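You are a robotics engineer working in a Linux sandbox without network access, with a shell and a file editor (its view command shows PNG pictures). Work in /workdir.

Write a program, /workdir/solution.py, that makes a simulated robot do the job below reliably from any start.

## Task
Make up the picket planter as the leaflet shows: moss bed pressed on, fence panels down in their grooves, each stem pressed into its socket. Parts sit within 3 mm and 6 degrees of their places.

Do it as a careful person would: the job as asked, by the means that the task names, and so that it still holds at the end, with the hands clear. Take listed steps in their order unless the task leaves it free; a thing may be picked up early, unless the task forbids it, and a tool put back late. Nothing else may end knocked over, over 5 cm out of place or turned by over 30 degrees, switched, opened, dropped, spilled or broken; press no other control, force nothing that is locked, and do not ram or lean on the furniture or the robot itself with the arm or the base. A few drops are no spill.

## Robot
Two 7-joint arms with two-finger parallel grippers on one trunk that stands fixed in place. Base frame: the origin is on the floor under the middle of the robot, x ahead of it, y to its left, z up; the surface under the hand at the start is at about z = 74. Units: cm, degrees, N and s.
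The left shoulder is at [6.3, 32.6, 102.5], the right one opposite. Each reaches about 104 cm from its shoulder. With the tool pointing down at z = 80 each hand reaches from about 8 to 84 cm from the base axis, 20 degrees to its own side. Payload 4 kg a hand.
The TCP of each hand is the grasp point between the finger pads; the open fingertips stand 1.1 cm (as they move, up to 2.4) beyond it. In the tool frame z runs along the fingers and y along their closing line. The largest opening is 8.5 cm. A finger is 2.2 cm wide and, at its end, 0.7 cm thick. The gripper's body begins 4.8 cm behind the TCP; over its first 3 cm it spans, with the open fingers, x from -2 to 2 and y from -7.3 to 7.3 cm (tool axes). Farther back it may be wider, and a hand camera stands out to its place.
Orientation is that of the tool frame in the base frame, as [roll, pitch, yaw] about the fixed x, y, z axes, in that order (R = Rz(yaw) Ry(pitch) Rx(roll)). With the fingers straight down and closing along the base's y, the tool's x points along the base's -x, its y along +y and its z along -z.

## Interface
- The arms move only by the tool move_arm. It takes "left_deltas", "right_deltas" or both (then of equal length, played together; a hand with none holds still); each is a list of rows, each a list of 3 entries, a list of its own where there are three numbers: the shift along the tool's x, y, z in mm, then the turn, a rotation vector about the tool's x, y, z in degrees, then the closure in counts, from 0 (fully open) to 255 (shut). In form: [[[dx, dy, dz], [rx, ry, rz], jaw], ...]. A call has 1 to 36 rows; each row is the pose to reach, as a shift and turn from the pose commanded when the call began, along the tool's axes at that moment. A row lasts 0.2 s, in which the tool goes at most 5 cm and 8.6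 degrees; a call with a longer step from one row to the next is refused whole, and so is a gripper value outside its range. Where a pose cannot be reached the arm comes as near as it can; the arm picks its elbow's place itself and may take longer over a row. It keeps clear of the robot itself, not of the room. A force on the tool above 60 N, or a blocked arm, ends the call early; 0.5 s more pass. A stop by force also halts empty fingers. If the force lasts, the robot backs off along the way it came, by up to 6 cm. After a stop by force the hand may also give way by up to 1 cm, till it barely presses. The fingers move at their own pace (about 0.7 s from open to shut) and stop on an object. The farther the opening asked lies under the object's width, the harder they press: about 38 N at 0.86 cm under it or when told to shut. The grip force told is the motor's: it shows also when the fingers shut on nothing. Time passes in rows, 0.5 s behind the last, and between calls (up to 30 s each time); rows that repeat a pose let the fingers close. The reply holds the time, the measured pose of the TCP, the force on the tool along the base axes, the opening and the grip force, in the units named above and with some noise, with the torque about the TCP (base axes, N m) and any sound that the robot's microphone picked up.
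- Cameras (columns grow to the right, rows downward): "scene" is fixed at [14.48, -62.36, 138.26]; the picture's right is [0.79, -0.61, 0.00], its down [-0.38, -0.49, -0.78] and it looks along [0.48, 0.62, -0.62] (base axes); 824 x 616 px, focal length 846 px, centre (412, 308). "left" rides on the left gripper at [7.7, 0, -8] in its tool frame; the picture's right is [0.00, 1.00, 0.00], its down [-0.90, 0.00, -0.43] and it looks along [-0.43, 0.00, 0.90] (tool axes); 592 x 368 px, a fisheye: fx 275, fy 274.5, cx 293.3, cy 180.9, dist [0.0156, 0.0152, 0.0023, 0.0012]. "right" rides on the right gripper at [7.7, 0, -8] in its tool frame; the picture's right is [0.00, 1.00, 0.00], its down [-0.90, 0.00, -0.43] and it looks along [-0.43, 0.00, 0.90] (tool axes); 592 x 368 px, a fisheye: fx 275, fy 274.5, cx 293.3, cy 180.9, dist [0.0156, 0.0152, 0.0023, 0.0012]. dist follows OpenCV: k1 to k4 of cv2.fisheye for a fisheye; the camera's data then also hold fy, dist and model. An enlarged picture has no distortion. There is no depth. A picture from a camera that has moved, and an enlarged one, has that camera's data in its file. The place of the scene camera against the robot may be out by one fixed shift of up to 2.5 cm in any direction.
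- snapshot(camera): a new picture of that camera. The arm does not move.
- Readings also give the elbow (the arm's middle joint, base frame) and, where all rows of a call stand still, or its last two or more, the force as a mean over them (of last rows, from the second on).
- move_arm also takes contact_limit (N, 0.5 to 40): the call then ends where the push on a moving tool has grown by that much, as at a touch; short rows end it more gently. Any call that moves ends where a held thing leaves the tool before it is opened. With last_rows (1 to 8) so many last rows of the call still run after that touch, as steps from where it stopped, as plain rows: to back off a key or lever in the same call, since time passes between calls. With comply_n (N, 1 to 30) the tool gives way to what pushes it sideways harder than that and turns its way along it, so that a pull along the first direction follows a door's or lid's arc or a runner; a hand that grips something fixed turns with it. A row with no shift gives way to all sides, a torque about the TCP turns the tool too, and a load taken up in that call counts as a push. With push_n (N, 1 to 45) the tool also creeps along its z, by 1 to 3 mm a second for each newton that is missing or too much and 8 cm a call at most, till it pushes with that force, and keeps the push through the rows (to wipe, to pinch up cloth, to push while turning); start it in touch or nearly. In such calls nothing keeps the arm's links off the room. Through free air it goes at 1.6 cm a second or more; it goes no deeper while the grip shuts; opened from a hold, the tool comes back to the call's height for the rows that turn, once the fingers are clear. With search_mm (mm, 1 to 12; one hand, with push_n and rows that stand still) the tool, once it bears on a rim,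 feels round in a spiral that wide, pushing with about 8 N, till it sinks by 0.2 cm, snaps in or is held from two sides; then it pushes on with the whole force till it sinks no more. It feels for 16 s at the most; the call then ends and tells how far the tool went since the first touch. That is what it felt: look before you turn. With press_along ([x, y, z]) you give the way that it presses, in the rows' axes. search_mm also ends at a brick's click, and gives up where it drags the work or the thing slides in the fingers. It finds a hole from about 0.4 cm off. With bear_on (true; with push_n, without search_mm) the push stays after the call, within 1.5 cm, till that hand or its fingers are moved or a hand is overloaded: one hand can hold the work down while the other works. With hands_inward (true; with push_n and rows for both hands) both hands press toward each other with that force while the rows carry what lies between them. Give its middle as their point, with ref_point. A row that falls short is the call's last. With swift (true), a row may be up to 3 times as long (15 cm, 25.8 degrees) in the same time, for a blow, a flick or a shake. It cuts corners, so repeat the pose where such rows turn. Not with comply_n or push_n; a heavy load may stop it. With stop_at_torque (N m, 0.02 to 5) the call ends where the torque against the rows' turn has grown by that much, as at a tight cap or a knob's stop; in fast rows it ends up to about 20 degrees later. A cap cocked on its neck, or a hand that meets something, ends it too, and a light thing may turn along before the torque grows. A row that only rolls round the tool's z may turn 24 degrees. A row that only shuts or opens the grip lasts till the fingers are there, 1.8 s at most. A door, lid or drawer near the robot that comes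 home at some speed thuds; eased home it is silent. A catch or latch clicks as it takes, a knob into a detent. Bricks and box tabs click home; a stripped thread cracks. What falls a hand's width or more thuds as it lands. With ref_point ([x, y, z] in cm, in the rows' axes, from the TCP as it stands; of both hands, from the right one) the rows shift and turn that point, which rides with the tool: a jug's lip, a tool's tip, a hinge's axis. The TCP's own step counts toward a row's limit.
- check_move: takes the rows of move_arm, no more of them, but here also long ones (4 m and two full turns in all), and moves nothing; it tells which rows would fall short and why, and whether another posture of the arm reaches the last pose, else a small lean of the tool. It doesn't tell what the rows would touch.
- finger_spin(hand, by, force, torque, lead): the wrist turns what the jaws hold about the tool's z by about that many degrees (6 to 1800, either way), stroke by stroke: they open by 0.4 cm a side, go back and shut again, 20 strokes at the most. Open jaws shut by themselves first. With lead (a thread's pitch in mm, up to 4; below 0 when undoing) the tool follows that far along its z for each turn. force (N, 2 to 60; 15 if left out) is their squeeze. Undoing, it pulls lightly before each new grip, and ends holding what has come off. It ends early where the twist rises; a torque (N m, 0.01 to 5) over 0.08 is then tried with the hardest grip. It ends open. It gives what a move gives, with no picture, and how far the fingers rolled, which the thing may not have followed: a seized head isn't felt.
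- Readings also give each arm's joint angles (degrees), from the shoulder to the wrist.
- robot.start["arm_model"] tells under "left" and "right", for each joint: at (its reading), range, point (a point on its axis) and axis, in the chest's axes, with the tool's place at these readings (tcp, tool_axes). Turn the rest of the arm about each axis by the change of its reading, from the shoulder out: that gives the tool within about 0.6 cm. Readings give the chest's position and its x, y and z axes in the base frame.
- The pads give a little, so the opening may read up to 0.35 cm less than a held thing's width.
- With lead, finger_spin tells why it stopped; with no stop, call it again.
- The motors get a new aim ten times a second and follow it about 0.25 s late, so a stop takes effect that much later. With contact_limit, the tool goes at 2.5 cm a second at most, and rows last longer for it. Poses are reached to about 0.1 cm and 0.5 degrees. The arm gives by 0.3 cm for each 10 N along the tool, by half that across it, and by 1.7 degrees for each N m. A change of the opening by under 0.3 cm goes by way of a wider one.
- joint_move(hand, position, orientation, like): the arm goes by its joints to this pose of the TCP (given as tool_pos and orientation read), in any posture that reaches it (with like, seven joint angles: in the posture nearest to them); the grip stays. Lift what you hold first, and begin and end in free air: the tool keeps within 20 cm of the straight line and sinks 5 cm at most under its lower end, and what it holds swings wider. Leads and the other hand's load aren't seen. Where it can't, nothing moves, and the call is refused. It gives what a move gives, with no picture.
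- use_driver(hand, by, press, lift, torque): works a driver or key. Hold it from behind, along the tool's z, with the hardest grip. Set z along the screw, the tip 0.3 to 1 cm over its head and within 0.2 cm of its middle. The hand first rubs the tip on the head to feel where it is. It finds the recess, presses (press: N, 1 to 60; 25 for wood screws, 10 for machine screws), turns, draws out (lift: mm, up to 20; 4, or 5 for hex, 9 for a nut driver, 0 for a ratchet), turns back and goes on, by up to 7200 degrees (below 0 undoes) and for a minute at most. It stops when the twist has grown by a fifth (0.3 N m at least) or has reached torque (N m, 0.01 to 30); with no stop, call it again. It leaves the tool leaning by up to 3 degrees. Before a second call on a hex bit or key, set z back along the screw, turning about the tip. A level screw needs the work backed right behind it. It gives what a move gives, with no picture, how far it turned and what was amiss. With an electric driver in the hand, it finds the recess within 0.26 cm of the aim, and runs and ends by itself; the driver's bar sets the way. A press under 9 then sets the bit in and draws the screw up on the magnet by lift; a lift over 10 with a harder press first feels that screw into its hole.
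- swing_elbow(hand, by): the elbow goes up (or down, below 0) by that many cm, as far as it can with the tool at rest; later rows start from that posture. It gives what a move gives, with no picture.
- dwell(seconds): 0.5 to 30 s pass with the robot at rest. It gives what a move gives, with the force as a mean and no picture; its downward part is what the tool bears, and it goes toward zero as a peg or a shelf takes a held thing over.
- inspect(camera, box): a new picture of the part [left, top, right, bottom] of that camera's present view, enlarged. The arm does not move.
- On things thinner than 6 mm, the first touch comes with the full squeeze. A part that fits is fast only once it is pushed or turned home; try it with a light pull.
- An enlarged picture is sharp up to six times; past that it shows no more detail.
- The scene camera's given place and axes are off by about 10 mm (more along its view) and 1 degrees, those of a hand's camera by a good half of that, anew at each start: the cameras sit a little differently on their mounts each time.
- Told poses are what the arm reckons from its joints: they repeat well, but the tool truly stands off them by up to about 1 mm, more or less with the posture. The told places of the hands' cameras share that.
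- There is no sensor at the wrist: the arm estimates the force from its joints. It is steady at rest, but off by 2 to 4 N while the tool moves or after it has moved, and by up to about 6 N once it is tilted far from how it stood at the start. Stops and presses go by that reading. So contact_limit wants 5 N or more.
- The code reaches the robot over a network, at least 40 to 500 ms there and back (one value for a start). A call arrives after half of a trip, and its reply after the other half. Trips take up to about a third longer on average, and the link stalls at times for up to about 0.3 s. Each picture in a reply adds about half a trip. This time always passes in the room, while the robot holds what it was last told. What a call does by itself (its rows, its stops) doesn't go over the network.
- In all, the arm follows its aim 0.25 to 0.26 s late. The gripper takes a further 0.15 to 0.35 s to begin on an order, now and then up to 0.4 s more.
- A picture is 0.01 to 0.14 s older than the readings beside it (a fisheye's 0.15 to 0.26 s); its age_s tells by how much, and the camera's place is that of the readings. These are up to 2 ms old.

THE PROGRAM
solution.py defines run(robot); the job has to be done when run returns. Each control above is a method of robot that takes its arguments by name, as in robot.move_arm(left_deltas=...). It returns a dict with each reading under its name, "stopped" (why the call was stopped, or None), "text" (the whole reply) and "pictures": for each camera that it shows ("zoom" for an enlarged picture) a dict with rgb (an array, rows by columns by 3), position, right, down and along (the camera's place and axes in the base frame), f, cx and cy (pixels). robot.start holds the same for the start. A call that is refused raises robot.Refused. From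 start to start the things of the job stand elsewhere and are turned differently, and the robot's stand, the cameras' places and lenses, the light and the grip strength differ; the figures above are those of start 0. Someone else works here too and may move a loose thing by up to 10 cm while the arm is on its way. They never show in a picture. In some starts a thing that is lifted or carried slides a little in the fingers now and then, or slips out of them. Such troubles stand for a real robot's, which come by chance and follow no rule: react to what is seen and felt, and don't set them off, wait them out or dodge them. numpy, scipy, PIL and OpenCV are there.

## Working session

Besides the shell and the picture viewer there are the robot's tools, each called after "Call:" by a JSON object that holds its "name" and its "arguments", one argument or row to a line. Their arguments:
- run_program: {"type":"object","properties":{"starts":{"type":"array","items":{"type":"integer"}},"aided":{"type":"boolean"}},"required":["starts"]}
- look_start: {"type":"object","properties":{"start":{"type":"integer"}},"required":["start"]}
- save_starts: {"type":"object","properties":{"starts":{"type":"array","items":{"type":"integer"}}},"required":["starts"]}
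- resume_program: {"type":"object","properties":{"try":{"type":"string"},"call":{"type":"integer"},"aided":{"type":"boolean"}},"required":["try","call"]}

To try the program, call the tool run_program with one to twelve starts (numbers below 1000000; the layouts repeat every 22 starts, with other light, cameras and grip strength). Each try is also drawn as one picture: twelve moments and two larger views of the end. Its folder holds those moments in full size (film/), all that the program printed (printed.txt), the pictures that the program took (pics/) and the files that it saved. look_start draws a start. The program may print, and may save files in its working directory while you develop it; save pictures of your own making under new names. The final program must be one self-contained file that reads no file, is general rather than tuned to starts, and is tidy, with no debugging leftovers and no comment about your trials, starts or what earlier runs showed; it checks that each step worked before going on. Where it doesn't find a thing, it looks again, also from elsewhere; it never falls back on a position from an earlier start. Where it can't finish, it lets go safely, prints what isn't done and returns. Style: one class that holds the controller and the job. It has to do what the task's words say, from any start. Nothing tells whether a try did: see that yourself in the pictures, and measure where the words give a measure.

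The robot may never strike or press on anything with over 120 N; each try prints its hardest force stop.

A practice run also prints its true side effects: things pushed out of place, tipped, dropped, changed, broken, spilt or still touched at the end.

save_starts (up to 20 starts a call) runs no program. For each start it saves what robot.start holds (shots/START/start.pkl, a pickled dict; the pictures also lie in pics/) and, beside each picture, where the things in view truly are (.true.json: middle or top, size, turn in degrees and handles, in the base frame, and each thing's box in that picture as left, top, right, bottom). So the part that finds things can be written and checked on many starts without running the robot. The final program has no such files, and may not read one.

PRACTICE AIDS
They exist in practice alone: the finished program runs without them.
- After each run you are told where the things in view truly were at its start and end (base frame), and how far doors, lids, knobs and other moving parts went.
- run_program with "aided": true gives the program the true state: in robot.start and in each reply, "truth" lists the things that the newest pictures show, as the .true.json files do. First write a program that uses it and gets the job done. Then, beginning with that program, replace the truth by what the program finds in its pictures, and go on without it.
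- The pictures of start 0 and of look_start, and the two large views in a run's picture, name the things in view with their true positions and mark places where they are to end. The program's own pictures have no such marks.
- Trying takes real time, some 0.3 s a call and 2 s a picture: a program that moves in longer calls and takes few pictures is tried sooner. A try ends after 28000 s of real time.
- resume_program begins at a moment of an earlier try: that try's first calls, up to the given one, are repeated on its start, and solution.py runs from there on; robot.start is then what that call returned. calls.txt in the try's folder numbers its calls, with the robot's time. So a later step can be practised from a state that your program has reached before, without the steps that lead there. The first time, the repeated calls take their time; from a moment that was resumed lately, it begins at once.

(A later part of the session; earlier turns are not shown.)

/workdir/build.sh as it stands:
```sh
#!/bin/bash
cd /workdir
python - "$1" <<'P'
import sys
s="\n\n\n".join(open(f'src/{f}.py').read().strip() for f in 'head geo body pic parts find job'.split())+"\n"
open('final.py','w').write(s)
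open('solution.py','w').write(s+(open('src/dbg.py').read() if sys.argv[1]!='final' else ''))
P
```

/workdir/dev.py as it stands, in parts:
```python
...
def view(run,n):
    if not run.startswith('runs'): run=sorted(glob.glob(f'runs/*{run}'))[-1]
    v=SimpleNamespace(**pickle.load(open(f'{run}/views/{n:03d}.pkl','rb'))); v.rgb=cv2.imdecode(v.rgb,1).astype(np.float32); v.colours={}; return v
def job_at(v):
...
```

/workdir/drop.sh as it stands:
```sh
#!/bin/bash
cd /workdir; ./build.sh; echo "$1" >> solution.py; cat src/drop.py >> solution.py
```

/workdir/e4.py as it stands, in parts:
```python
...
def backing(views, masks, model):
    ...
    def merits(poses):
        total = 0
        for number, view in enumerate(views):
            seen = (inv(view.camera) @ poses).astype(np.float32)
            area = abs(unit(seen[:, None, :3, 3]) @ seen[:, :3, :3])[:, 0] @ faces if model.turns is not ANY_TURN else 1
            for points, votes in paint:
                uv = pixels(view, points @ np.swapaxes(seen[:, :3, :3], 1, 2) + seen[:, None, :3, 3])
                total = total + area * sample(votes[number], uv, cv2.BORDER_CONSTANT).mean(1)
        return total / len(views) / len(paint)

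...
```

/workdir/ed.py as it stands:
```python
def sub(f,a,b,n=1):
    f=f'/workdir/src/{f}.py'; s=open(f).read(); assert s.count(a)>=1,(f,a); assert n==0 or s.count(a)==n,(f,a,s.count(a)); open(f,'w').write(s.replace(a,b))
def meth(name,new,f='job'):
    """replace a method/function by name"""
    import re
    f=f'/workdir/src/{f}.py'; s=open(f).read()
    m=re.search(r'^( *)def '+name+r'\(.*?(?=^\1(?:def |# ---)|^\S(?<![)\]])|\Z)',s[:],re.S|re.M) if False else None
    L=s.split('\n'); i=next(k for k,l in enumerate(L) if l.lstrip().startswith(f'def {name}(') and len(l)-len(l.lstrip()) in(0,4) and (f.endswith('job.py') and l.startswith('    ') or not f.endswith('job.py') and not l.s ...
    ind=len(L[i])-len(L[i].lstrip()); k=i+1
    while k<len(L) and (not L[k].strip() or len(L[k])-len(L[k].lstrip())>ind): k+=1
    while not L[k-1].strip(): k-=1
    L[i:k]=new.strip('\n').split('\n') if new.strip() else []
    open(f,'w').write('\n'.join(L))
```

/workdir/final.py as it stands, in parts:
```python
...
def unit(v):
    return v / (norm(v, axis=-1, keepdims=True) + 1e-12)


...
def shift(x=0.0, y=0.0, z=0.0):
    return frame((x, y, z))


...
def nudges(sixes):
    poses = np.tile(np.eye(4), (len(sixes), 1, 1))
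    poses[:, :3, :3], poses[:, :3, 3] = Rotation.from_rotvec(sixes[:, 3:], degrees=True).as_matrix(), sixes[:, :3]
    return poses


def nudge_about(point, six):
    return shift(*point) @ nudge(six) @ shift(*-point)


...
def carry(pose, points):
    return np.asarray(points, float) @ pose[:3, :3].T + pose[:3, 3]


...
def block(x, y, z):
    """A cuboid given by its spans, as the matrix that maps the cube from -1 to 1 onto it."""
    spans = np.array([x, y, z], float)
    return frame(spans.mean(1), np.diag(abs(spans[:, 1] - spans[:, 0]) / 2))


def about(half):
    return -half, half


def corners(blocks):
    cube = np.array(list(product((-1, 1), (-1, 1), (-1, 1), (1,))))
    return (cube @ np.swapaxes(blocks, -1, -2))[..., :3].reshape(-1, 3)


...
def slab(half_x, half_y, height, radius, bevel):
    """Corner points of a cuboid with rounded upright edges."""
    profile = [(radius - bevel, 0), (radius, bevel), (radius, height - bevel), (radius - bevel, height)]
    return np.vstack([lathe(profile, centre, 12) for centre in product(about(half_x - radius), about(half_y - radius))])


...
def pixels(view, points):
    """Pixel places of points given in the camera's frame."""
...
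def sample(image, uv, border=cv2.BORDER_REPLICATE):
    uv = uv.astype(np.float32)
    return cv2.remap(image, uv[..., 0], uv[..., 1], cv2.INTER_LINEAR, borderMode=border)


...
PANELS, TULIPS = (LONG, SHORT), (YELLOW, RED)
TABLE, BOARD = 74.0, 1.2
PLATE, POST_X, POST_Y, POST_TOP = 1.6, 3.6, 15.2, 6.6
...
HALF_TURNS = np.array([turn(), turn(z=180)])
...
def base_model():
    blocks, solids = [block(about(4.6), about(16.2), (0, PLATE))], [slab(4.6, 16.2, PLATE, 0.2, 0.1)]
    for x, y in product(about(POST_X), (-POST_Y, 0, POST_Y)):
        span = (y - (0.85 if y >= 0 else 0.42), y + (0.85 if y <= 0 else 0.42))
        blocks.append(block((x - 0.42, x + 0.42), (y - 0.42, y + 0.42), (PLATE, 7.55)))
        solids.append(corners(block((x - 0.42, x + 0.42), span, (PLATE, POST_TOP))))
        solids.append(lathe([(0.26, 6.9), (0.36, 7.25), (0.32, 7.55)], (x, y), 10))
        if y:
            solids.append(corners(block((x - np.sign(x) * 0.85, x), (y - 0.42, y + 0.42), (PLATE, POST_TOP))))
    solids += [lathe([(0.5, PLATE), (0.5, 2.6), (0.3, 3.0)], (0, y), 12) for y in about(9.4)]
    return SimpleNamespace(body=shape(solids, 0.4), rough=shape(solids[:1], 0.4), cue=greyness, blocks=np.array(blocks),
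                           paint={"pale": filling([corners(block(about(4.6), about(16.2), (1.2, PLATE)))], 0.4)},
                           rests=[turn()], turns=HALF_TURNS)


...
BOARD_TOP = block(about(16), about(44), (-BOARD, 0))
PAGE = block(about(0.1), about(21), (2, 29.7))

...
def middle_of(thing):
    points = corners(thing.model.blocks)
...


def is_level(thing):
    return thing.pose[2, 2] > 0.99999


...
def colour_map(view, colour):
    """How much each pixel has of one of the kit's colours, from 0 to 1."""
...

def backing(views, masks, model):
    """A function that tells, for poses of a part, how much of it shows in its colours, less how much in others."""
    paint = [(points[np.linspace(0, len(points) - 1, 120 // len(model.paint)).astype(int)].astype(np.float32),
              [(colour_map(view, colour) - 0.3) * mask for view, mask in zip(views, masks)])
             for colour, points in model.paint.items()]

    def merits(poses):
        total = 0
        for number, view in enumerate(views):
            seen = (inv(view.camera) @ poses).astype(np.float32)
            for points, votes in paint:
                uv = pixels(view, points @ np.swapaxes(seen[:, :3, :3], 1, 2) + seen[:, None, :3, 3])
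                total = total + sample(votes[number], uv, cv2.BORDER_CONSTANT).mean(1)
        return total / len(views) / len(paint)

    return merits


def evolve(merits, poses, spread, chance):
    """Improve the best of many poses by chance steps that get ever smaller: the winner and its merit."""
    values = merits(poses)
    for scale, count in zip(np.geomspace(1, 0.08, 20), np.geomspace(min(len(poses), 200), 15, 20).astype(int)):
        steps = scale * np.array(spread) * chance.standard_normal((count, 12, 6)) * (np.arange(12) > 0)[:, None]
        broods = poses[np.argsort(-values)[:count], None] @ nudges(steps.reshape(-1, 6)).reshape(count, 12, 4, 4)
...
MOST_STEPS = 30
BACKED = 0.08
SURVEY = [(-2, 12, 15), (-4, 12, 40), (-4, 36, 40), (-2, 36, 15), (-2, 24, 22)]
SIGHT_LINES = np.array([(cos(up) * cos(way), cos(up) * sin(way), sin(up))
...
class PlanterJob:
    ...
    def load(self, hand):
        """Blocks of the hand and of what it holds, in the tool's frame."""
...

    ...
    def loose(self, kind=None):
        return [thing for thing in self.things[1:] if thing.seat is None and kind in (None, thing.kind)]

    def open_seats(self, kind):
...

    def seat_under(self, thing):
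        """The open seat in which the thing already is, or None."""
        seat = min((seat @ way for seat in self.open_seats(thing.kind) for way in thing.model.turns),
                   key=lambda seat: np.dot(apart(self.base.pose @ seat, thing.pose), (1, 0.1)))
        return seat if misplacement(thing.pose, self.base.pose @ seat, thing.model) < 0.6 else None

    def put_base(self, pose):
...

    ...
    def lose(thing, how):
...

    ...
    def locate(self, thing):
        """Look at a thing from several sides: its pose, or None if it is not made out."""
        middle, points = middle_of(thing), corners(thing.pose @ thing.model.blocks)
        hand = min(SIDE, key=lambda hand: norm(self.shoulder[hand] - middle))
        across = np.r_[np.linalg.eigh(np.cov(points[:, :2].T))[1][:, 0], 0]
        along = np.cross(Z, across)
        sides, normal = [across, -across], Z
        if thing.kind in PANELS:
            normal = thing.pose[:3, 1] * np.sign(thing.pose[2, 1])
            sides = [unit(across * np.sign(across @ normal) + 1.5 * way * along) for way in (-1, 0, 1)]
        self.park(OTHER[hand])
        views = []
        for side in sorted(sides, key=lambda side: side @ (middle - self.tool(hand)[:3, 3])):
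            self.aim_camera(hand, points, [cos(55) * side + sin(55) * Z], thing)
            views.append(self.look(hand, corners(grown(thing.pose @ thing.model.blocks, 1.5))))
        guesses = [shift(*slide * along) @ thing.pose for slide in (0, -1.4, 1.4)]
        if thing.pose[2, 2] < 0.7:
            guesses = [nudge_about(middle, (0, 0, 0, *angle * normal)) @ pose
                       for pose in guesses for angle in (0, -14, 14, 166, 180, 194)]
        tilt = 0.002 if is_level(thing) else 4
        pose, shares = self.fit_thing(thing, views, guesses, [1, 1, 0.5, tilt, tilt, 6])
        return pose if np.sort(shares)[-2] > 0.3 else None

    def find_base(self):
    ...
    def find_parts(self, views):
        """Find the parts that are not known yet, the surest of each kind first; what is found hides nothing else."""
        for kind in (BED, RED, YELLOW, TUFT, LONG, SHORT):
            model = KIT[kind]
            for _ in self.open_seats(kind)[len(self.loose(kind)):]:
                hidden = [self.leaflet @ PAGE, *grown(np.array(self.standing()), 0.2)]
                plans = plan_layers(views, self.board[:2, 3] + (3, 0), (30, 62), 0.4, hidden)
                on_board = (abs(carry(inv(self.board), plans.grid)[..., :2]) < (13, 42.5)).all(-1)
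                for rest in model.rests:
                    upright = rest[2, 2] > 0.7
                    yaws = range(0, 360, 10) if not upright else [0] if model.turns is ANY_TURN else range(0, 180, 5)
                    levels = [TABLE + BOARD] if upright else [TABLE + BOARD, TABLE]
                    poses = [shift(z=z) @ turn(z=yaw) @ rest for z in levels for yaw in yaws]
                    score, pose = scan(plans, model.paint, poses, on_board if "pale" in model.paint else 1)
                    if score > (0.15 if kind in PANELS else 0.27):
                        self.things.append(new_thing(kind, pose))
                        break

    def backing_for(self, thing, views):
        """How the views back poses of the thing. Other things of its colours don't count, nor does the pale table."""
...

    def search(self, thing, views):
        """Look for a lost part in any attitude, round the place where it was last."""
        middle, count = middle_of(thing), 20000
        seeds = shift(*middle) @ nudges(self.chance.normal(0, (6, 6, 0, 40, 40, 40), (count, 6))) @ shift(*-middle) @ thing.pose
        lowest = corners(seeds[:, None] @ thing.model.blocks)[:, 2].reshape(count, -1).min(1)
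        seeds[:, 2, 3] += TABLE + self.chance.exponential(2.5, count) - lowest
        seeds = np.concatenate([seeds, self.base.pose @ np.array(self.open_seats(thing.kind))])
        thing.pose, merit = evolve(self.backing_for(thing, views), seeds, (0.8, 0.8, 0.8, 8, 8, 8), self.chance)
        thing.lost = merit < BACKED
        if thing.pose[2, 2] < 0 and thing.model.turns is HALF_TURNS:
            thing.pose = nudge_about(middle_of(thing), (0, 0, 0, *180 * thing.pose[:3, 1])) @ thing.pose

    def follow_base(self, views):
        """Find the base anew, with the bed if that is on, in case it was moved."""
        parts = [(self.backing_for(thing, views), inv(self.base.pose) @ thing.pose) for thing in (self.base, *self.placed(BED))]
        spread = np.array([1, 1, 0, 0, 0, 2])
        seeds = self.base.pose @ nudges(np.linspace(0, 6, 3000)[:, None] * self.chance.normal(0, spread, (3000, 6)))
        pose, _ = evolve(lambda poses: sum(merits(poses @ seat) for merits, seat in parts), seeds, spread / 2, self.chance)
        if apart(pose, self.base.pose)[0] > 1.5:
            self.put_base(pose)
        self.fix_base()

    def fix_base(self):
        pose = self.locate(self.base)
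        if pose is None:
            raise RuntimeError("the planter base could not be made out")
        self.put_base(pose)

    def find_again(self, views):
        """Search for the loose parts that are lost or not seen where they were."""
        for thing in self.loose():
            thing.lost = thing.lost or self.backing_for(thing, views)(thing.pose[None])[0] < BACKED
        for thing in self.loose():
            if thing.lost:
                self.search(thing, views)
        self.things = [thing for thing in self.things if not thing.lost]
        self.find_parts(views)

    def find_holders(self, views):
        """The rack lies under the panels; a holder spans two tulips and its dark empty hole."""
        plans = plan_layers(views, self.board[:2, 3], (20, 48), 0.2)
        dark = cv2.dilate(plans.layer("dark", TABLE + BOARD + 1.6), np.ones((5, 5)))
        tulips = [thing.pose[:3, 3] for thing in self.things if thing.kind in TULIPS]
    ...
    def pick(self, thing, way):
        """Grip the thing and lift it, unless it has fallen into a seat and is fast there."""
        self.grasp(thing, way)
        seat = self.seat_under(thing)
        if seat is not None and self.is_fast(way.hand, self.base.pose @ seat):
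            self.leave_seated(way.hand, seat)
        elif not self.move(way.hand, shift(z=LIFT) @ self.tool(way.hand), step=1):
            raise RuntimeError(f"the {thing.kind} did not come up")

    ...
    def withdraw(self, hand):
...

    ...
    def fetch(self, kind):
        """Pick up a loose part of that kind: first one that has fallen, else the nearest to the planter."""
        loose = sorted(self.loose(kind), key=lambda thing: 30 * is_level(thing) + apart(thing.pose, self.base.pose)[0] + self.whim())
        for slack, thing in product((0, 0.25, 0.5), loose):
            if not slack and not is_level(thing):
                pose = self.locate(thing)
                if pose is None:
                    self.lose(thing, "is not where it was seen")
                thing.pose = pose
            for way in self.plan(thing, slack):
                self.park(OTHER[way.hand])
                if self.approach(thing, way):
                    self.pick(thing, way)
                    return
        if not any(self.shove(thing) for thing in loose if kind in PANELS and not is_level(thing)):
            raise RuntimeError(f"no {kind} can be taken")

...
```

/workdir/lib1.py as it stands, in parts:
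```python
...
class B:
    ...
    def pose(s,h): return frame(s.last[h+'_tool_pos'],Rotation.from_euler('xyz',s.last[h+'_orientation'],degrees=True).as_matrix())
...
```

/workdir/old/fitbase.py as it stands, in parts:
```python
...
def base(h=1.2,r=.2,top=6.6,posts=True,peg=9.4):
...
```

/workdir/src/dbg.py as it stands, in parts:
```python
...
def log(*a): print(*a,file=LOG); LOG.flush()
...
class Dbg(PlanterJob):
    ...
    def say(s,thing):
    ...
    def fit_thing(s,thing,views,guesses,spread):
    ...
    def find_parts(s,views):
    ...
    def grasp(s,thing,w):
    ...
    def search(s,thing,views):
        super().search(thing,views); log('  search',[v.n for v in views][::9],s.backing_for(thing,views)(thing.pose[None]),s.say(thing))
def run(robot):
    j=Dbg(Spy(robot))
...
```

```bash
cd /workdir && f(){ grep -v "scan\|  aim\|^parts\|calibrate\|planter base\|^     " runs/$1/log.txt | cut -c1-200; }; f 018_start48 | head -48; echo; f 018_start51 | head -24
```

```text
== long panel call 66 t=132.3 cpu 21
  pick left merit 70.6 at [0.   0.   6.14] w 0.32 cost 0.0 z [ 0. -0. -1.] x [1. 0. 0.] call 69
  fit [19] l [0.9] moved [0.18 0.38] long panel [53.   22.92 78.2 ] yaw -0.4 tilt 0.0 true d=[ 0.   -0.02 -0.1 ] yaw 0.0 tilt 0 0.1s
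   shut 0.33 [-0.7, -0.3, 0.7]
  got 0.33
  DROP low long panel [52.76 21.76 81.2 ] yaw -1.2 tilt 9.3 true d=[-0.06  0.04 -0.4 ] yaw -1.0 tilt 9 call 75
!!  RuntimeError('the long panel was dropped for practice') call 76 view 19
  search [20, 29] [0.35] long panel [52.4  20.59 77.78] yaw 0.1 tilt 32.8 true d=[-0.3  -0.29 -0.08] yaw 0.0 tilt 34
== long panel call 121 t=231.0 cpu 29
  fit [32, 33, 34] l [0.66 0.68 0.61] moved [0.44 1.09] long panel [52.06 20.28 77.76] yaw 0.1 tilt 33.9 true d=[ 0.04  0.02 -0.06] yaw 0.0 tilt 34 1.0s
  pick left merit 32.6 at [5.58 0.   6.34] w 0.32 cost 34.2 z [ 0.25  0.54 -0.8 ] x [-0.97  0.14 -0.21] call 131
  fit [35] l [0.85] moved [0.19 0.13] long panel [52.   20.09 77.76] yaw 0.2 tilt 33.9 true d=[ 0.1   0.21 -0.06] yaw 0.0 tilt 34 0.1s
   shut 0.33 [-1.8, 2.3, 2.1]
  got 0.33
  meas [36, 37] [0.61 0.89 0.78 0.57] grip [-0.05 -0.09  0.07  0.01 -0.29 -0.04] base [-0.23  0.08 -0.08] w [0.04 0.11 0.02] 1.6s
   #144 move l True {'step': 0.15, 'contact_limit': 6} left [-0.05 -0.02 -0.02] 0.4 F [-0.9, -1.0, 0.4] w 0.33 
  meas [38, 39] [0.71 0.87 0.7  0.6 ] grip [-0.06 -0.04  0.03 -0.01 -0.04 -0.01] base [ 0.   -0.02 -0.01] w [ 0.04  0.08 -0.01] 0.5s
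   #148 move l True {'step': 0.07, 'contact_limit': 6} left [ 0.    0.06 -0.13] 0.2 F [-0.5, -0.8, 3.9] w 0.33 
  pressed left [ 3.6 -7.6  1.6] z [ 0.01 -0.25 -0.97] 
== long panel call 151 t=309.2 cpu 38
  pick left merit 70.6 at [0.   0.   6.14] w 0.32 cost 0.0 z [ 0. -0. -1.] x [1. 0. 0.] call 154
  fit [40] l [0.88] moved [0.38 0.3 ] long panel [53.05 27.12 78.2 ] yaw -0.3 tilt 0.0 true d=[-0.05 -0.02 -0.1 ] yaw 0.0 tilt 0 0.1s
   shut 0.33 [-0.4, -0.4, 1.0]
  got 0.33
  DROP low long panel [53.52 28.   81.74] yaw 1.1 tilt 0.7 true d=[-0.12 -0.   -0.14] yaw 1.0 tilt 1 call 160
!!  RuntimeError('the long panel was dropped for practice') call 161 view 40
  search [41, 50] [0.54] long panel [53.71 29.53 75.39] yaw -89.2 tilt 49.3 true d=[-0.31  0.27  2.21] yaw 0.0 tilt 34
== long panel call 206 t=407.1 cpu 47
  fit [53, 54, 55] l [0.23 0.26 0.15] moved [ 0.46 16.95] long panel [54.99 29.88 75.27] yaw -66.9 tilt 49.7 true d=[-1.59 -0.08  2.33] yaw 0.0 tilt 34 5.0s
!!  RuntimeError('the long panel is not where it was seen') call 213 view 55
  search [56, 65] [0.52] long panel [53.69 29.62 75.38] yaw -0.6 tilt 43.1 true d=[-0.29  0.18  2.22] yaw 0.0 tilt 34
== long panel call 261 t=514.5 cpu 62
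  fit [68, 69, 70] l [0.28 0.26 0.14] moved [0.48 2.3 ] long panel [53.47 29.31 75.08] yaw 0.3 tilt 42.7 true d=[-0.07  0.49  2.52] yaw 0.0 tilt 34 0.8s
!!  RuntimeError('the long panel is not where it was seen') call 268 view 70
  search [71, 80] [0.51] long panel [53.59 29.59 75.36] yaw -81.6 tilt 45.6 true d=[-0.19  0.21  2.24] yaw 0.0 tilt 34
== long panel call 313 t=599.7 cpu 70
  fit [83, 84, 85] l [0.17 0.2  0.16] moved [0.58 7.31] long panel [53.56 29.82 74.88] yaw -90.0 tilt 49.4 true d=[-0.16 -0.02  2.72] yaw 0.0 tilt 34 4.7s
!!  RuntimeError('the long panel is not where it was seen') call 320 view 85
  search [86, 95] [0.56] long panel [53.62 29.43 75.55] yaw 0.7 tilt 44.5 true d=[-0.22  0.37  2.05] yaw 0.0 tilt 34
== long panel call 365 t=688.2 cpu 82
  fit [98, 99, 100] l [0.16 0.19 0.16] moved [0.15 2.84] long panel [53.6  29.36 75.63] yaw -89.0 tilt 46.5 true d=[-0.2   0.44  1.97] yaw 0.0 tilt 34 0.8s
!!  RuntimeError('the long panel is not where it was seen') call 372 view 100
  search [101, 110] [0.51] long panel [53.59 29.48 75.56] yaw -88.7 tilt 45.6 true d=[-0.19  0.32  2.04] yaw 0.0 tilt 34
== long panel call 417 t=772.4 cpu 90
  fit [113, 114, 115] l [0.26 0.29 0.19] moved [ 0.68 16.43] long panel [53.53 29.55 75.78] yaw -3.5 tilt 32.5 true d=[-0.13  0.25  1.82] yaw 0.0 tilt 34 4.3s
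!!  RuntimeError('the long panel is not where it was seen') call 424 view 115
end calls 429 views 115 t 796.2 cpu 95.675300043

== long panel call 66 t=157.5 cpu 22
  pick left merit 70.6 at [0.   0.   6.14] w 0.32 cost 0.0 z [ 0. -0. -1.] x [1. 0. 0.] call 69
  fit [19] l [0.86] moved [0.3  0.09] long panel [43.   12.87 78.2 ] yaw -0.1 tilt 0.0 true d=[ 0.    0.03 -0.1 ] yaw 0.0 tilt 0 0.1s
   shut 0.32 [0.8, 0.5, 1.8]
  got 0.32
   #74 move_arm stopped in row 7 (left hand): the held thing left the tool; the commanded pose is now the measured one ['stopped in row 7 (left hand): the held thing left the tool; the commanded pose 
!!  RuntimeError('the long panel slipped out of the fingers') call 74 view 19
  search [20, 29] [0.37] long panel [42.77 13.16 78.87] yaw 0.1 tilt 2.7 true d=[ 0.13 -0.16 -0.77] yaw 0.0 tilt 2
== long panel call 119 t=272.3 cpu 31
  fit [32, 33, 34] l [0.5  0.8  0.87] moved [0.67 1.78] long panel [42.99 13.   78.3 ] yaw -0.0 tilt 2.3 true d=[-0.09 -0.   -0.2 ] yaw 0.0 tilt 2 0.8s
  pick left merit 66.2 at [0.   0.   6.14] w 0.32 cost 0.0 z [ 0.   -0.04 -1.  ] x [ 1. -0.  0.] call 128
  fit [35] l [0.84] moved [0.06 0.07] long panel [42.95 13.04 78.3 ] yaw -0.1 tilt 2.3 true d=[-0.05 -0.04 -0.2 ] yaw 0.0 tilt 2 0.1s
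   shut 0.32 [-0.6, 0.4, 0.6]
  got 0.32
  DROP low long panel [43.51 11.73 81.67] yaw 3.2 tilt 5.1 true d=[-0.01 -0.03 -0.17] yaw 3.0 tilt 5 call 134
!!  RuntimeError('the long panel was dropped for practice') call 135 view 35
  search [36, 45] [0.48] long panel [48.61 12.85 75.99] yaw 143.1 tilt 81.5 true d=[-5.01 -0.35  0.81] yaw -2.0 tilt 90
== long panel call 180 t=405.8 cpu 43
  fit [48, 49, 50] l [0.14 0.19 0.15] moved [0.23 8.32] long panel [48.35 12.74 76.38] yaw 148.2 tilt 75.0 true d=[-4.75 -0.24  0.42] yaw -2.0 tilt 90 5.5s
!!  RuntimeError('the long panel is not where it was seen') call 187 view 50
  search [51, 60] [0.52] long panel [43.49 13.66 76.74] yaw 1.0 tilt 43.9 true d=[ 0.11 -1.16  0.06] yaw -2.0 tilt 90
== long panel call 232 t=516.0 cpu 57
  fit [63, 64, 65] l [0.23 0.24 0.24] moved [0.27 2.09] long panel [43.29 13.67 76.71] yaw 0.9 tilt 42.4 true d=[ 0.31 -1.17  0.09] yaw -2.0 tilt 90 0.9s
!!  RuntimeError('the long panel is not where it was seen') call 239 view 65
```

```bash
cd /workdir && cat > t5.py <<'E'
from dev import *
import re
from multiprocessing import Pool
def cases(pat='runs/018*'):
    C=[]
    for run in sorted(glob.glob(pat)):
        L=open(run+'/log.txt').read()
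        C+=[(run,int(a)) for a in re.findall(r"!!  RuntimeError\('the [a-z ]+ (?:was dropped|slipped).*\n(?:.*\n)*?  search \[(\d+),",L)]
    return C
OLD=[('runs/015_start48',35),('runs/015_start51',25),('runs/016_start64',28)]
def setup(run,a):
    V=[view(run,n) for n in range(a,a+10)]; j=job_at(V[0])
    if j.leaflet is None: j.leaflet=pickle.load(open('LF.pkl','rb'))[int(run.split('start')[1])%22][0]
    th=([t for t in j.things if t.lost] or [t for t in j.things if t.grip is not None and t.seat is None])[0]; th.lost=True
    T=[t for v in V[::-1] for t in v.state['truth'] or [] if all(w in t['name'] for w in th.kind.split())]
    T=max(T,key=lambda t:min([norm(np.array(t['centre'])-middle_of(o)) for o in j.things if o is not th and o.kind==th.kind]+[9]))
    return j,V,th,T
def err(th,T):
    p=th.pose; return f"d={np.array(T['centre'])-middle_of(th)} yaw {(np.degrees(np.arctan2(p[1,0],p[0,0]))+90)%180-90:.0f}/{(T['yaw']+90)%180-90:.0f} tilt {np.degrees(np.arccos(p[2,2])):.0f}/{T['tilt']}"
def one(c):
    j,V,th,T=setup(*c); p0=th.pose; o=f"{c[0][5:]} {c[1]} {np.array(T['centre'])}"
    for k in range(2):
        t=time.time(); th.pose=p0; j.search(th,V); o+=f" | {j.backing_for(th,V)(th.pose[None])[0]:.2f} {err(th,T)}"
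    return o+f' {time.time()-t:.1f}s'
if __name__=='__main__':
    for l in Pool(2).imap(one,OLD+cases(sys.argv[1] if sys.argv[1:] else 'runs/018*')): print(l,flush=True)
E
python - <<'E'
from ed import *
sub('find','''                total = total + sample(votes''','''                total = total + area * sample(votes''')
sub('find','''            for points, votes in paint:
''','''            sight = (unit(seen[:, None, :3, 3]) @ seen[:, :3, :3])[:, 0]
            area = (abs(sight) @ faces if model.turns is HALF_TURNS else 1) * float(os.environ.get('W',1)) + 1-float(os.environ.get('W',1))
            for points, votes in paint:
''')
sub('find','''    paint = [(points[np''','''    faces = unit(1 / np.ptp(corners(model.blocks), axis=0))
    paint = [(points[np''')
sub('find','- 0.3) * mask',"- float(os.environ.get('B',.3))) * mask")
sub('job','''        thing.pose, merit = evolve(self.backing_for(thing, views), seeds, (0.8, 0.8, 0.8, 8, 8, 8), self.chance)
''','''        backed, points = self.backing_for(thing, views), np.c_[corners(thing.model.blocks), np.ones(8 * len(thing.model.blocks))].T

        def merits(poses):
            return backed(poses) - 0.2 * (TABLE + BOARD - 0.3 - (poses[:, 2] @ points).min(1)).clip(0)

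        thing.pose, merit = evolve(merits, seeds, (0.8, 0.8, 0.8, 8, 8, 8), self.chance)
''')
E
export OMP_NUM_THREADS=1; for o in "1 .3" "1 .45" ".6 .3"; do set -- $o; echo W=$1 B=$2; W=$1 B=$2 python t5.py; done
```

```text
W=1 B=.3
015_start48 35 [52.9 29.2 78.4] | 0.19 d=[-0.59 -0.97  2.84] yaw 0/0 tilt 86/50 | 0.18 d=[-0.21 -0.94  0.7 ] yaw 1/0 tilt 57/50 1.8s
015_start51 25 [44.1 14.5 77.6] | 0.15 d=[-0.1   0.5   0.79] yaw 0/0 tilt 58/34 | 0.14 d=[ 0.01 -0.31  0.19] yaw 0/0 tilt 41/34 1.8s
016_start64 28 [48.  14.8 78. ] | 0.06 d=[ 0.08 -0.26 -1.14] yaw -10/-11 tilt 29/13 | 0.08 d=[ 0.06  0.18 -1.99] yaw -11/-11 tilt 31/13 2.3s
018_start48 20 [52.1 20.3 77.7] | 0.19 d=[-0.18  0.01 -0.05] yaw 0/0 tilt 45/34 | 0.15 d=[-0.23 -0.65  0.15] yaw 1/0 tilt 43/34 2.0s
018_start48 41 [53.4 29.8 77.6] | 0.24 d=[-0.24 -0.21  0.08] yaw -1/0 tilt 38/34 | 0.24 d=[-0.23 -0.22  0.09] yaw -0/0 tilt 40/34 1.7s
018_start51 20 [42.9 13.  78.1] | 0.13 d=[ 0.01 -0.17 -0.38] yaw 1/0 tilt 6/2 | 0.13 d=[-0.01 -0.18 -0.53] yaw 0/0 tilt 5/2 1.7s
018_start51 36 [43.6 12.5 76.8] | 0.41 d=[-0.01 -0.82  0.48] yaw -6/-2 tilt 80/90 | 0.41 d=[ 0.02 -0.67  0.34] yaw -4/-2 tilt 81/90 1.4s
018_start64 20 [ 50.6 -17.6  79.7] | 0.00 d=[-0.17  0.56 -2.47] yaw -87/-90 tilt 21/0 | -0.00 d=[1.62 0.06 1.37] yaw -90/-90 tilt 57/0 1.3s
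018_start64 33 [ 50.6 -17.6  79.7] | 0.43 d=[  5.16 -40.43   3.95] yaw -1/-90 tilt 84/0 | 0.43 d=[  5.13 -40.45   3.93] yaw -2/-90 tilt 85/0 1.6s
018_start64 49 [ 50.6 -17.6  79.7] | 0.28 d=[  1.45 -45.28   4.45] yaw -0/-90 tilt 88/0 | 0.22 d=[  1.53 -46.29   3.35] yaw -2/-90 tilt 80/0 1.7s
W=1 B=.45
015_start48 35 [52.9 29.2 78.4] | 0.14 d=[-0.21 -0.94  0.78] yaw 0/0 tilt 54/50 | 0.12 d=[-0.18  0.17  2.4 ] yaw -1/0 tilt 75/50 1.8s
015_start51 25 [44.1 14.5 77.6] | 0.11 d=[-0.07  0.49  0.51] yaw 0/0 tilt 55/34 | 0.10 d=[-0.05 -0.09  0.48] yaw 0/0 tilt 48/34 1.9s
016_start64 28 [48.  14.8 78. ] | 0.00 d=[ 0.93 17.58 -2.9 ] yaw -61/-11 tilt 27/13 | 0.03 d=[-0.12  0.24 -0.86] yaw -11/-11 tilt 21/13 1.7s
018_start48 20 [52.1 20.3 77.7] | 0.14 d=[-0.24 -0.03 -0.53] yaw 0/0 tilt 42/34 | 0.14 d=[-0.26 -0.01 -0.42] yaw 0/0 tilt 42/34 1.5s
018_start48 41 [53.4 29.8 77.6] | 0.18 d=[-0.22 -0.24  0.03] yaw -1/0 tilt 38/34 | 0.18 d=[-0.19 -0.2  -0.  ] yaw -1/0 tilt 38/34 1.7s
018_start51 20 [42.9 13.  78.1] | 0.09 d=[ 0.05 -0.16 -0.82] yaw 0/0 tilt 5/2 | 0.09 d=[ 0.09 -0.16 -0.66] yaw 0/0 tilt 4/2 2.2s
018_start51 36 [43.6 12.5 76.8] | 0.32 d=[-0.02 -0.55  0.26] yaw -2/-2 tilt 82/90 | 0.32 d=[ 0.01 -0.57  0.34] yaw -2/-2 tilt 84/90 1.6s
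018_start64 20 [ 50.6 -17.6  79.7] | 0.00 d=[ 2.14 -0.15 -0.58] yaw -84/-90 tilt 86/0 | 0.00 d=[ 2.05 -4.35 -1.06] yaw -84/-90 tilt 70/0 1.4s
018_start64 33 [ 50.6 -17.6  79.7] | 0.33 d=[  5.14 -40.46   3.88] yaw -2/-90 tilt 87/0 | 0.33 d=[  5.15 -40.38   3.84] yaw -1/-90 tilt 88/0 1.8s
018_start64 49 [ 50.6 -17.6  79.7] | 0.21 d=[  1.45 -46.37   2.26] yaw -2/-90 tilt 70/0 | 0.16 d=[  1.52 -46.4    3.26] yaw -2/-90 tilt 83/0 1.8s
W=.6 B=.3
015_start48 35 [52.9 29.2 78.4] | 0.24 d=[-0.33 -0.29 -0.25] yaw 0/0 tilt 51/50 | 0.23 d=[-0.34 -0.86  0.14] yaw -1/0 tilt 47/50 2.2s
015_start51 25 [44.1 14.5 77.6] | 0.21 d=[ 0.08 -0.44 -0.13] yaw -0/0 tilt 27/34 | 0.19 d=[-0.23 -0.11 -0.93] yaw 2/0 tilt 31/34 2.4s
016_start64 28 [48.  14.8 78. ] | 0.12 d=[-0.04  0.23 -1.09] yaw -10/-11 tilt 15/13 | 0.12 d=[-0.18  0.21 -0.93] yaw -10/-11 tilt 16/13 1.9s
018_start48 20 [52.1 20.3 77.7] | 0.25 d=[-0.27 -0.21 -0.24] yaw 0/0 tilt 34/34 | 0.25 d=[-0.3  -0.2  -0.19] yaw 0/0 tilt 35/34 1.8s
018_start48 41 [53.4 29.8 77.6] | 0.28 d=[-0.21  0.08 -0.05] yaw -1/0 tilt 28/34 | 0.28 d=[-0.23  0.07 -0.08] yaw -0/0 tilt 30/34 2.1s
018_start51 20 [42.9 13.  78.1] | 0.23 d=[-0.   -0.18 -0.55] yaw 1/0 tilt 4/2 | 0.23 d=[ 0.09 -0.16 -0.63] yaw 0/0 tilt 4/2 1.8s
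018_start51 36 [43.6 12.5 76.8] | 0.38 d=[ 0.03 -0.77  0.71] yaw -4/-2 tilt 89/90 | 0.38 d=[ 0.03 -0.8   0.74] yaw -4/-2 tilt 90/90 1.5s
018_start64 20 [ 50.6 -17.6  79.7] | 0.03 d=[-0.66  1.61 -0.57] yaw -89/-90 tilt 13/0 | 0.03 d=[-0.33  0.96 -2.01] yaw -82/-90 tilt 33/0 1.4s
018_start64 33 [ 50.6 -17.6  79.7] | 0.45 d=[  5.1  -39.92   4.01] yaw -2/-90 tilt 88/0 | 0.45 d=[  5.08 -39.94   4.04] yaw -3/-90 tilt 87/0 1.9s
018_start64 49 [ 50.6 -17.6  79.7] | 0.33 d=[  1.31 -44.97   3.11] yaw -1/-90 tilt 60/0 | 0.33 d=[  1.37 -44.98   3.12] yaw -1/-90 tilt 59/0 1.8s
```

```bash
cd /workdir && python - <<'E'
from ed import *
meth('backing','''
def backing(views, masks, model):
    """A function that tells, for poses of a part, how much of it shows in its colours, less how much in others.

    A flat part counts for more where it faces the camera.
    """
    faces = unit(1 / np.ptp(corners(model.blocks), axis=0)) * (model.turns is HALF_TURNS)
    paint = [(points[np.linspace(0, len(points) - 1, 120 // len(model.paint)).astype(int)].astype(np.float32),
              [(colour_map(view, colour) - 0.3) * mask for view, mask in zip(views, masks)])
             for colour, points in model.paint.items()]

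    def merits(poses):
        total = 0
        for number, view in enumerate(views):
            seen = (inv(view.camera) @ poses).astype(np.float32)
            facing = abs(unit(seen[:, None, :3, 3]) @ seen[:, :3, :3])[:, 0] @ faces
            for points, votes in paint:
                uv = pixels(view, points @ np.swapaxes(seen[:, :3, :3], 1, 2) + seen[:, None, :3, 3])
                total = total + (1 + 0.6 * (facing - norm(faces))) * sample(votes[number], uv, cv2.BORDER_CONSTANT).mean(1)
        return total / len(views) / len(paint)

    return merits
''','find')
sub('parts','''    blocks, solids = [block(about(4.6), about(16.2), (0, PLATE))], [slab(4.6, 16.2, PLATE, 0.2, 0.1)]
''','''    solids = [slab(4.6, 16.2, PLATE, 0.2, 0.1)]
    blocks = [half @ block(x, y, (0, PLATE)) for half in HALF_TURNS for x, y in (((2.5, 4.6), about(16.2)), (about(2.5), (13.8, 16.2)))]
''')
sub('parts','PAGE = block(','FOOTPRINT = block(about(4.8), about(16.4), (0, PLATE))\nPAGE = block(')
sub('job','hidden = [self.leaflet @ PAGE, *grown','hidden = [self.leaflet @ PAGE, self.base.pose @ FOOTPRINT, *grown')
sub('job','if thing.seat is None and kind in (None, thing.kind)]','if thing.seat is None and not thing.lost and kind in (None, thing.kind)]')
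sub('job','''    def seat_under(''','''    def missing(self, kind):
        return len(self.open_seats(kind)) - len(self.loose(kind))

    def seat_under(''')
sub('job','for _ in self.open_seats(kind)[len(self.loose(kind)):]:','for _ in range(self.missing(kind)):')
meth('search','''
    def search(self, thing, views):
        """The pose, in any attitude and round its last place, in which the views show most of a lost part."""
        backed, middle, count = self.backing_for(thing, views), middle_of(thing), 20000
        points = np.array([(*corner, 1) for corner in corners(thing.model.blocks)]).T

        def heights(poses):
            return (poses[:, 2] @ points).min(1) - TABLE

        floor = BOARD - 0.3 if thing.kind in PANELS else 0
        seeds = shift(*middle) @ nudges(self.chance.normal(0, (6, 6, 0, 40, 40, 40), (count, 6))) @ shift(*-middle) @ thing.pose
        seeds[:, 2, 3] += floor + self.chance.exponential(2, count) - heights(seeds)
        seeds = np.concatenate([seeds, self.base.pose @ np.array(self.open_seats(thing.kind))])
        pose, merit = evolve(lambda poses: backed(poses) - 0.2 * (floor - heights(poses)).clip(0), seeds,
                             (0.8, 0.8, 0.8, 8, 8, 8), self.chance)
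        if pose[2, 2] < 0 and thing.model.turns is HALF_TURNS:
            pose = pose @ nudge_about(carry(inv(thing.pose), middle), (0, 0, 0, 0, 180, 0))
        return [pose] if merit > BACKED else []
''')
meth('find_again','''
    def find_again(self, views):
        """Search for the parts that are lost or not seen where they were. One lost over a seat may have fallen into it."""
        for thing in self.loose():
            thing.lost = self.backing_for(thing, views)(thing.pose[None])[0] < BACKED
        for thing in self.things:
            if thing.lost and self.missing(thing.kind):
                last, seats = thing.pose, self.base.pose @ np.array(self.open_seats(thing.kind))
                for thing.pose in self.search(thing, views) + [seat for seat in seats if norm((seat - last)[:2, 3]) < 4]:
                    thing.lost = not self.locate(thing)
                    if not thing.lost:
                        break
        self.find_parts(views)
''')
sub('job','"""Look at a thing from several sides: its pose, or None if it is not made out."""','"""Look at a thing from several sides and renew its pose. False where it is not made out."""')
sub('job','''        tilt = 0.002 if is_level(thing) else 4
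        pose, shares = self.fit_thing(thing, views, guesses, [1, 1, 0.5, tilt, tilt, 6])
        return pose if np.sort(shares)[-2] > 0.3 else None
''','''        if thing.lost:
            guesses += [nudge_about(middle, self.chance.normal(0, (0.7, 0.7, 1, 7, 7, 4))) @ pose for pose in (guesses * 6)[:18]]
        tilt = 0.002 if thing is self.base else 4
        pose, shares = self.fit_thing(thing, views, guesses, [1, 1, 0.5, tilt, tilt, 6])
        seen = np.sort(shares)[-2] > 0.33
        if seen:
            thing.pose = pose
        return seen
''')
meth('fix_base','''
    def fix_base(self):
        if not self.locate(self.base):
            raise RuntimeError("the planter base could not be made out")
        self.put_base(self.base.pose)
''')
sub('job','''            if not slack and not is_level(thing):
                pose = self.locate(thing)
                if pose is None:
                    self.lose(thing, "is not where it was seen")
                thing.pose = pose
''','''            if not (slack or is_level(thing) or self.locate(thing)):
                self.lose(thing, "is not where it was seen")
''')
s=open('src/dbg.py').read()
s=s.replace("""        super().search(thing,views); log('  search',[v.n for v in views][::9],s.backing_for(thing,views)(thing.pose[None]),s.say(thing))
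""","""        r=super().search(thing,views); old=thing.pose; thing.pose=(r+[old])[0]; log('  search',[v.n for v in views][::9],len(r),s.backing_for(thing,views)(thing.pose[None]),s.say(thing)); thing.pose=old; return r
""")
open('src/dbg.py','w').write(s)
s=open('t5.py').read()
s=s.replace("""j.search(th,V); o+=f" | {j.backing_for(th,V)(th.pose[None])[0]:.2f} {err(th,T)}\"""","""r=j.search(th,V); th.pose=(r+[p0])[0]; o+=f" | {len(r)} {j.backing_for(th,V)(th.pose[None])[0]:.2f} {err(th,T)}"
        if c[0]>'runs/018' and r:
            W=[view(c[0],c[1]+10+i) for i in range(2,5)]; jj=job_at(W[0]); j.readings=jj.readings; it=iter(W); j.look=lambda *a:next(it); j.park=j.aim_camera=lambda *a:0
            f=j.fit_thing; j.fit_thing=lambda *a:(setattr(j,'r',f(*a)),j.r)[1]; ok=j.locate(th); del j.fit_thing; o+=f' => {ok} {j.r[1]} {err(th,T)}'""").replace("range(2):","range(1):")
open('t5.py','w').write(s)
E
OMP_NUM_THREADS=1 python t5.py;  grep -v "scan\|  aim\|^parts\|calibrate\|planter base\|^     " runs/018_start64/log.txt | cut -c1-190 | grep -v "move l\|shut\|got" | head -36
```

```text
015_start48 35 [52.9 29.2 78.4] | 1 0.22 d=[-0.24 -0.98  0.48] yaw -1/0 tilt 49/50 2.2s
015_start51 25 [44.1 14.5 77.6] | 1 0.21 d=[ 0.09 -0.42 -0.14] yaw -0/0 tilt 28/34 2.0s
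016_start64 28 [48.  14.8 78. ] | 1 0.12 d=[-0.03  0.12 -0.75] yaw -11/-11 tilt 15/13 2.0s
018_start48 20 [52.1 20.3 77.7] | 1 0.46 d=[-0.21 20.36  2.05] yaw -87/0 tilt 80/34 => False [0.21 0.13 0.2 ] d=[-0.21 20.36  2.05] yaw -87/0 tilt 80/34 9.3s
018_start48 41 [53.4 29.8 77.6] | 1 0.37 d=[ 1.28 26.04 -2.17] yaw 87/0 tilt 52/34 => False [0. 0. 0.] d=[ 1.28 26.04 -2.17] yaw 87/0 tilt 52/34 3.4s
018_start51 20 [42.9 13.  78.1] | 1 0.53 d=[ 0.28 23.22  1.15] yaw 90/0 tilt 70/2 => False [0. 0. 0.] d=[ 0.28 23.22  1.15] yaw 90/0 tilt 70/2 3.9s
018_start51 36 [43.6 12.5 76.8] | 1 0.48 d=[ 1.12 22.75 -1.76] yaw 88/-2 tilt 53/90 => False [0.17 0.   0.  ] d=[ 1.12 22.75 -1.76] yaw 88/-2 tilt 53/90 7.4s
018_start64 20 [ 50.6 -17.6  79.7] | 1 0.42 d=[ 2.93 -8.6   3.2 ] yaw -90/-90 tilt 63/0 => False [0.   0.04 0.03] d=[ 2.93 -8.6   3.2 ] yaw -90/-90 tilt 63/0 10.3s
018_start64 33 [ 50.6 -17.6  79.7] | 1 0.45 d=[  5.1  -39.9    4.09] yaw -2/-90 tilt 86/0 => True [0.83 0.58 0.61] d=[  5.12 -39.59   3.04] yaw -4/-90 tilt 91/0 13.7s
018_start64 49 [ 50.6 -17.6  79.7] | 1 0.32 d=[  1.39 -45.04   3.18] yaw -2/-90 tilt 62/0 => False [0.28 0.24 0.3 ] d=[  1.39 -45.04   3.18] yaw -2/-90 tilt 62/0 11.5s
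== long panel call 66 t=138.7 cpu 20
  pick left merit 70.6 at [0.   0.   6.14] w 0.32 cost 0.0 z [ 0. -0. -1.] x [1. 0. 0.] call 69
  fit [19] l [0.9] moved [0.38 0.11] long panel [47.95 17.85 78.2 ] yaw -0.1 tilt 0.0 true d=[ 0.05  0.05 -0.1 ] yaw 0.0 tilt 0 0.1s
  DROP hover long panel [ 50.71 -17.57  86.79] yaw -89.6 tilt 0.2 true d=[-0.01  0.07 -0.09] yaw -90.0 tilt 0 call 76
!!  RuntimeError('the long panel was dropped for practice') call 77 view 19
  search [20, 29] [0.08] long panel [ 51.09 -17.34  80.97] yaw -87.6 tilt 15.5 true d=[-0.49 -0.26 -1.27] yaw -90.0 tilt 0
== long panel call 123 t=256.4 cpu 32
  pick left merit 76.0 at [0.   0.   6.14] w 0.32 cost 0.0 z [ 0. -0. -1.] x [1. 0. 0.] call 126
  fit [32] l [0.99] moved [0.17 0.14] long panel [47.98 22.07 78.2 ] yaw -0.1 tilt 0.0 true d=[ 0.02  0.03 -0.1 ] yaw 0.0 tilt 0 0.1s
  DROP low long panel [46.7  23.1  81.23] yaw -5.5 tilt 3.2 true d=[ 0.    0.   -0.13] yaw -6.0 tilt 4 call 132
!!  RuntimeError('the long panel was dropped for practice') call 133 view 32
  search [33, 42] [0.57] long panel [45.4  22.66 75.71] yaw -103.0 tilt 58.4 true d=[ 0.2  -0.46  0.89] yaw -4.0 tilt 91
== long panel call 178 t=360.6 cpu 42
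  fit [45, 46, 47] l [0.82 0.56 0.57] moved [ 2.58 33.32] long panel [45.48 21.99 76.66] yaw -93.5 tilt 90.5 true d=[ 0.12  0.21 -0.06] yaw -4.0 tilt 91 6.1s
  pick left merit 73.8 at [2.48 0.   6.14] w 0.32 cost 18.9 z [ 0. -0. -1.] x [1. 0. 0.] call 189
  fit [48] l [1.] moved [0.25 0.82] long panel [47.94 26.28 78.2 ] yaw -0.8 tilt 0.0 true d=[ 0.06  0.02 -0.1 ] yaw -1.0 tilt 0 0.1s
  DROP low long panel [48.57 26.6  80.83] yaw -11.1 tilt 13.0 true d=[ 0.13 -0.   -0.03] yaw -11.0 tilt 13 call 195
!!  RuntimeError('the long panel was dropped for practice') call 196 view 48
  search [49, 58] [0.52] long panel [49.48 27.96 75.85] yaw -84.9 tilt 53.1 true d=[-0.18  0.44  2.55] yaw -1.0 tilt 51
  search [49, 58] [0.09] long panel [49.3  31.34 76.63] yaw -179.7 tilt 6.7 true d=[-1.3  -0.64  1.47] yaw 0.0 tilt 5
== long panel call 241 t=495.5 cpu 63
  fit [61, 62, 63] l [0.22 0.58 0.29] moved [0.52 2.35] long panel [49.29 30.91 76.69] yaw 179.9 tilt 8.1 true d=[-1.29 -0.21  1.41] yaw 0.0 tilt 5 0.8s
!!  RuntimeError('the long panel is not where it was seen') call 248 view 63
  search [64, 73] [0.16] long panel [55.82 30.01 77.74] yaw 104.4 tilt 57.9 true d=[-6.52 -1.61  0.66] yaw -1.0 tilt 51
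== long panel call 294 t=594.7 cpu 72
  fit [76, 77, 78] l [0.58 0.84 0.68] moved [0.05 0.8 ] long panel [45.49 21.95 76.65] yaw -93.3 tilt 91.3 true d=[ 0.11  0.25 -0.05] yaw -4.0 tilt 91 5.2s
  pick left merit 46.6 at [-5.64 -1.97  3.  ] w 6.0 cost 40 z [ 0.17  0.01 -0.98] x [-0.98  0.06 -0.17] call 304
  fit [79] l [0.83] moved [0.02 0.06] long panel [45.47 21.93 76.65] yaw -93.4 tilt 91.3 true d=[ 0.13  0.27 -0.05] yaw -4.0 tilt 91 0.1s
  pick right merit 163.4 at [1.22 0.   6.36] w 0.32 cost 15.0 z [-0.43  0.64 -0.63] x [-0.76  0.12  0.64] call 314
  fit [80, 81] r [0.81 0.96] moved [0.01 1.63] long panel [ 50.41  -3.94 104.73] yaw -39.4 tilt 75.4 true d=[-0.11  0.14 -0.13] yaw 23.0 tilt 75 0.2s
== long panel call 321 t=672.0 cpu 83
!!  RuntimeError('the left hand has no free way') call 322 view 81
== long panel call 328 t=694.6 cpu 85
  meas [82, 83] [0.89 0.88 0.83 0.74] grip [-0.03  0.02  0.12  0.14  0.15 -0.34] base [0.09 0.09 0.11] w [ 0.03 -0.    0.04] 1.9s
   #335 move r False {'step': 0.5, 'contact_limit': 8} left [-0.07 -0.05 -0.44] 0.2 F [2.8, -1.3, 1.1] w 0.33 
   #339 move r False {'step': 0.5, 'contact_limit': 8} left [-0.1  -0.06 -0.44] 0.3 F [2.9, -0.7, 1.9] w 0.33 
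```

```bash
cd /workdir && python - <<'E'
from ed import *
meth('find_again','''
    def find_again(self, views):
        """Search for the parts that are lost or not seen where they were. One lost over a seat may have fallen into it."""
        for thing in self.loose():
            thing.lost = self.backing_for(thing, views)(thing.pose[None])[0] < 0
        for thing in self.things:
            if thing.lost and self.missing(thing.kind):
                last, seats = thing.pose, self.base.pose @ np.array(self.open_seats(thing.kind))
                for thing.pose in [*self.search(thing, views), *(seat for seat in seats if norm((seat - last)[:2, 3]) < 4), last]:
                    thing.lost = not self.locate(thing)
                    if not thing.lost:
                        break
        self.find_parts(views)
''')
sub('job','''                self.grasp(thing, way)
                return
''','''                self.grasp(thing, way)
                self.withdraw(hand)
                return
''')
sub('job','merit > BACKED','merit > 0.05'); sub('job','BACKED = 0.08\n','')
E
./drop.sh "ONLY=(BED,LONG,); DROPS=(LONG,); PLOW=.7"
```

```text
(no output)
```

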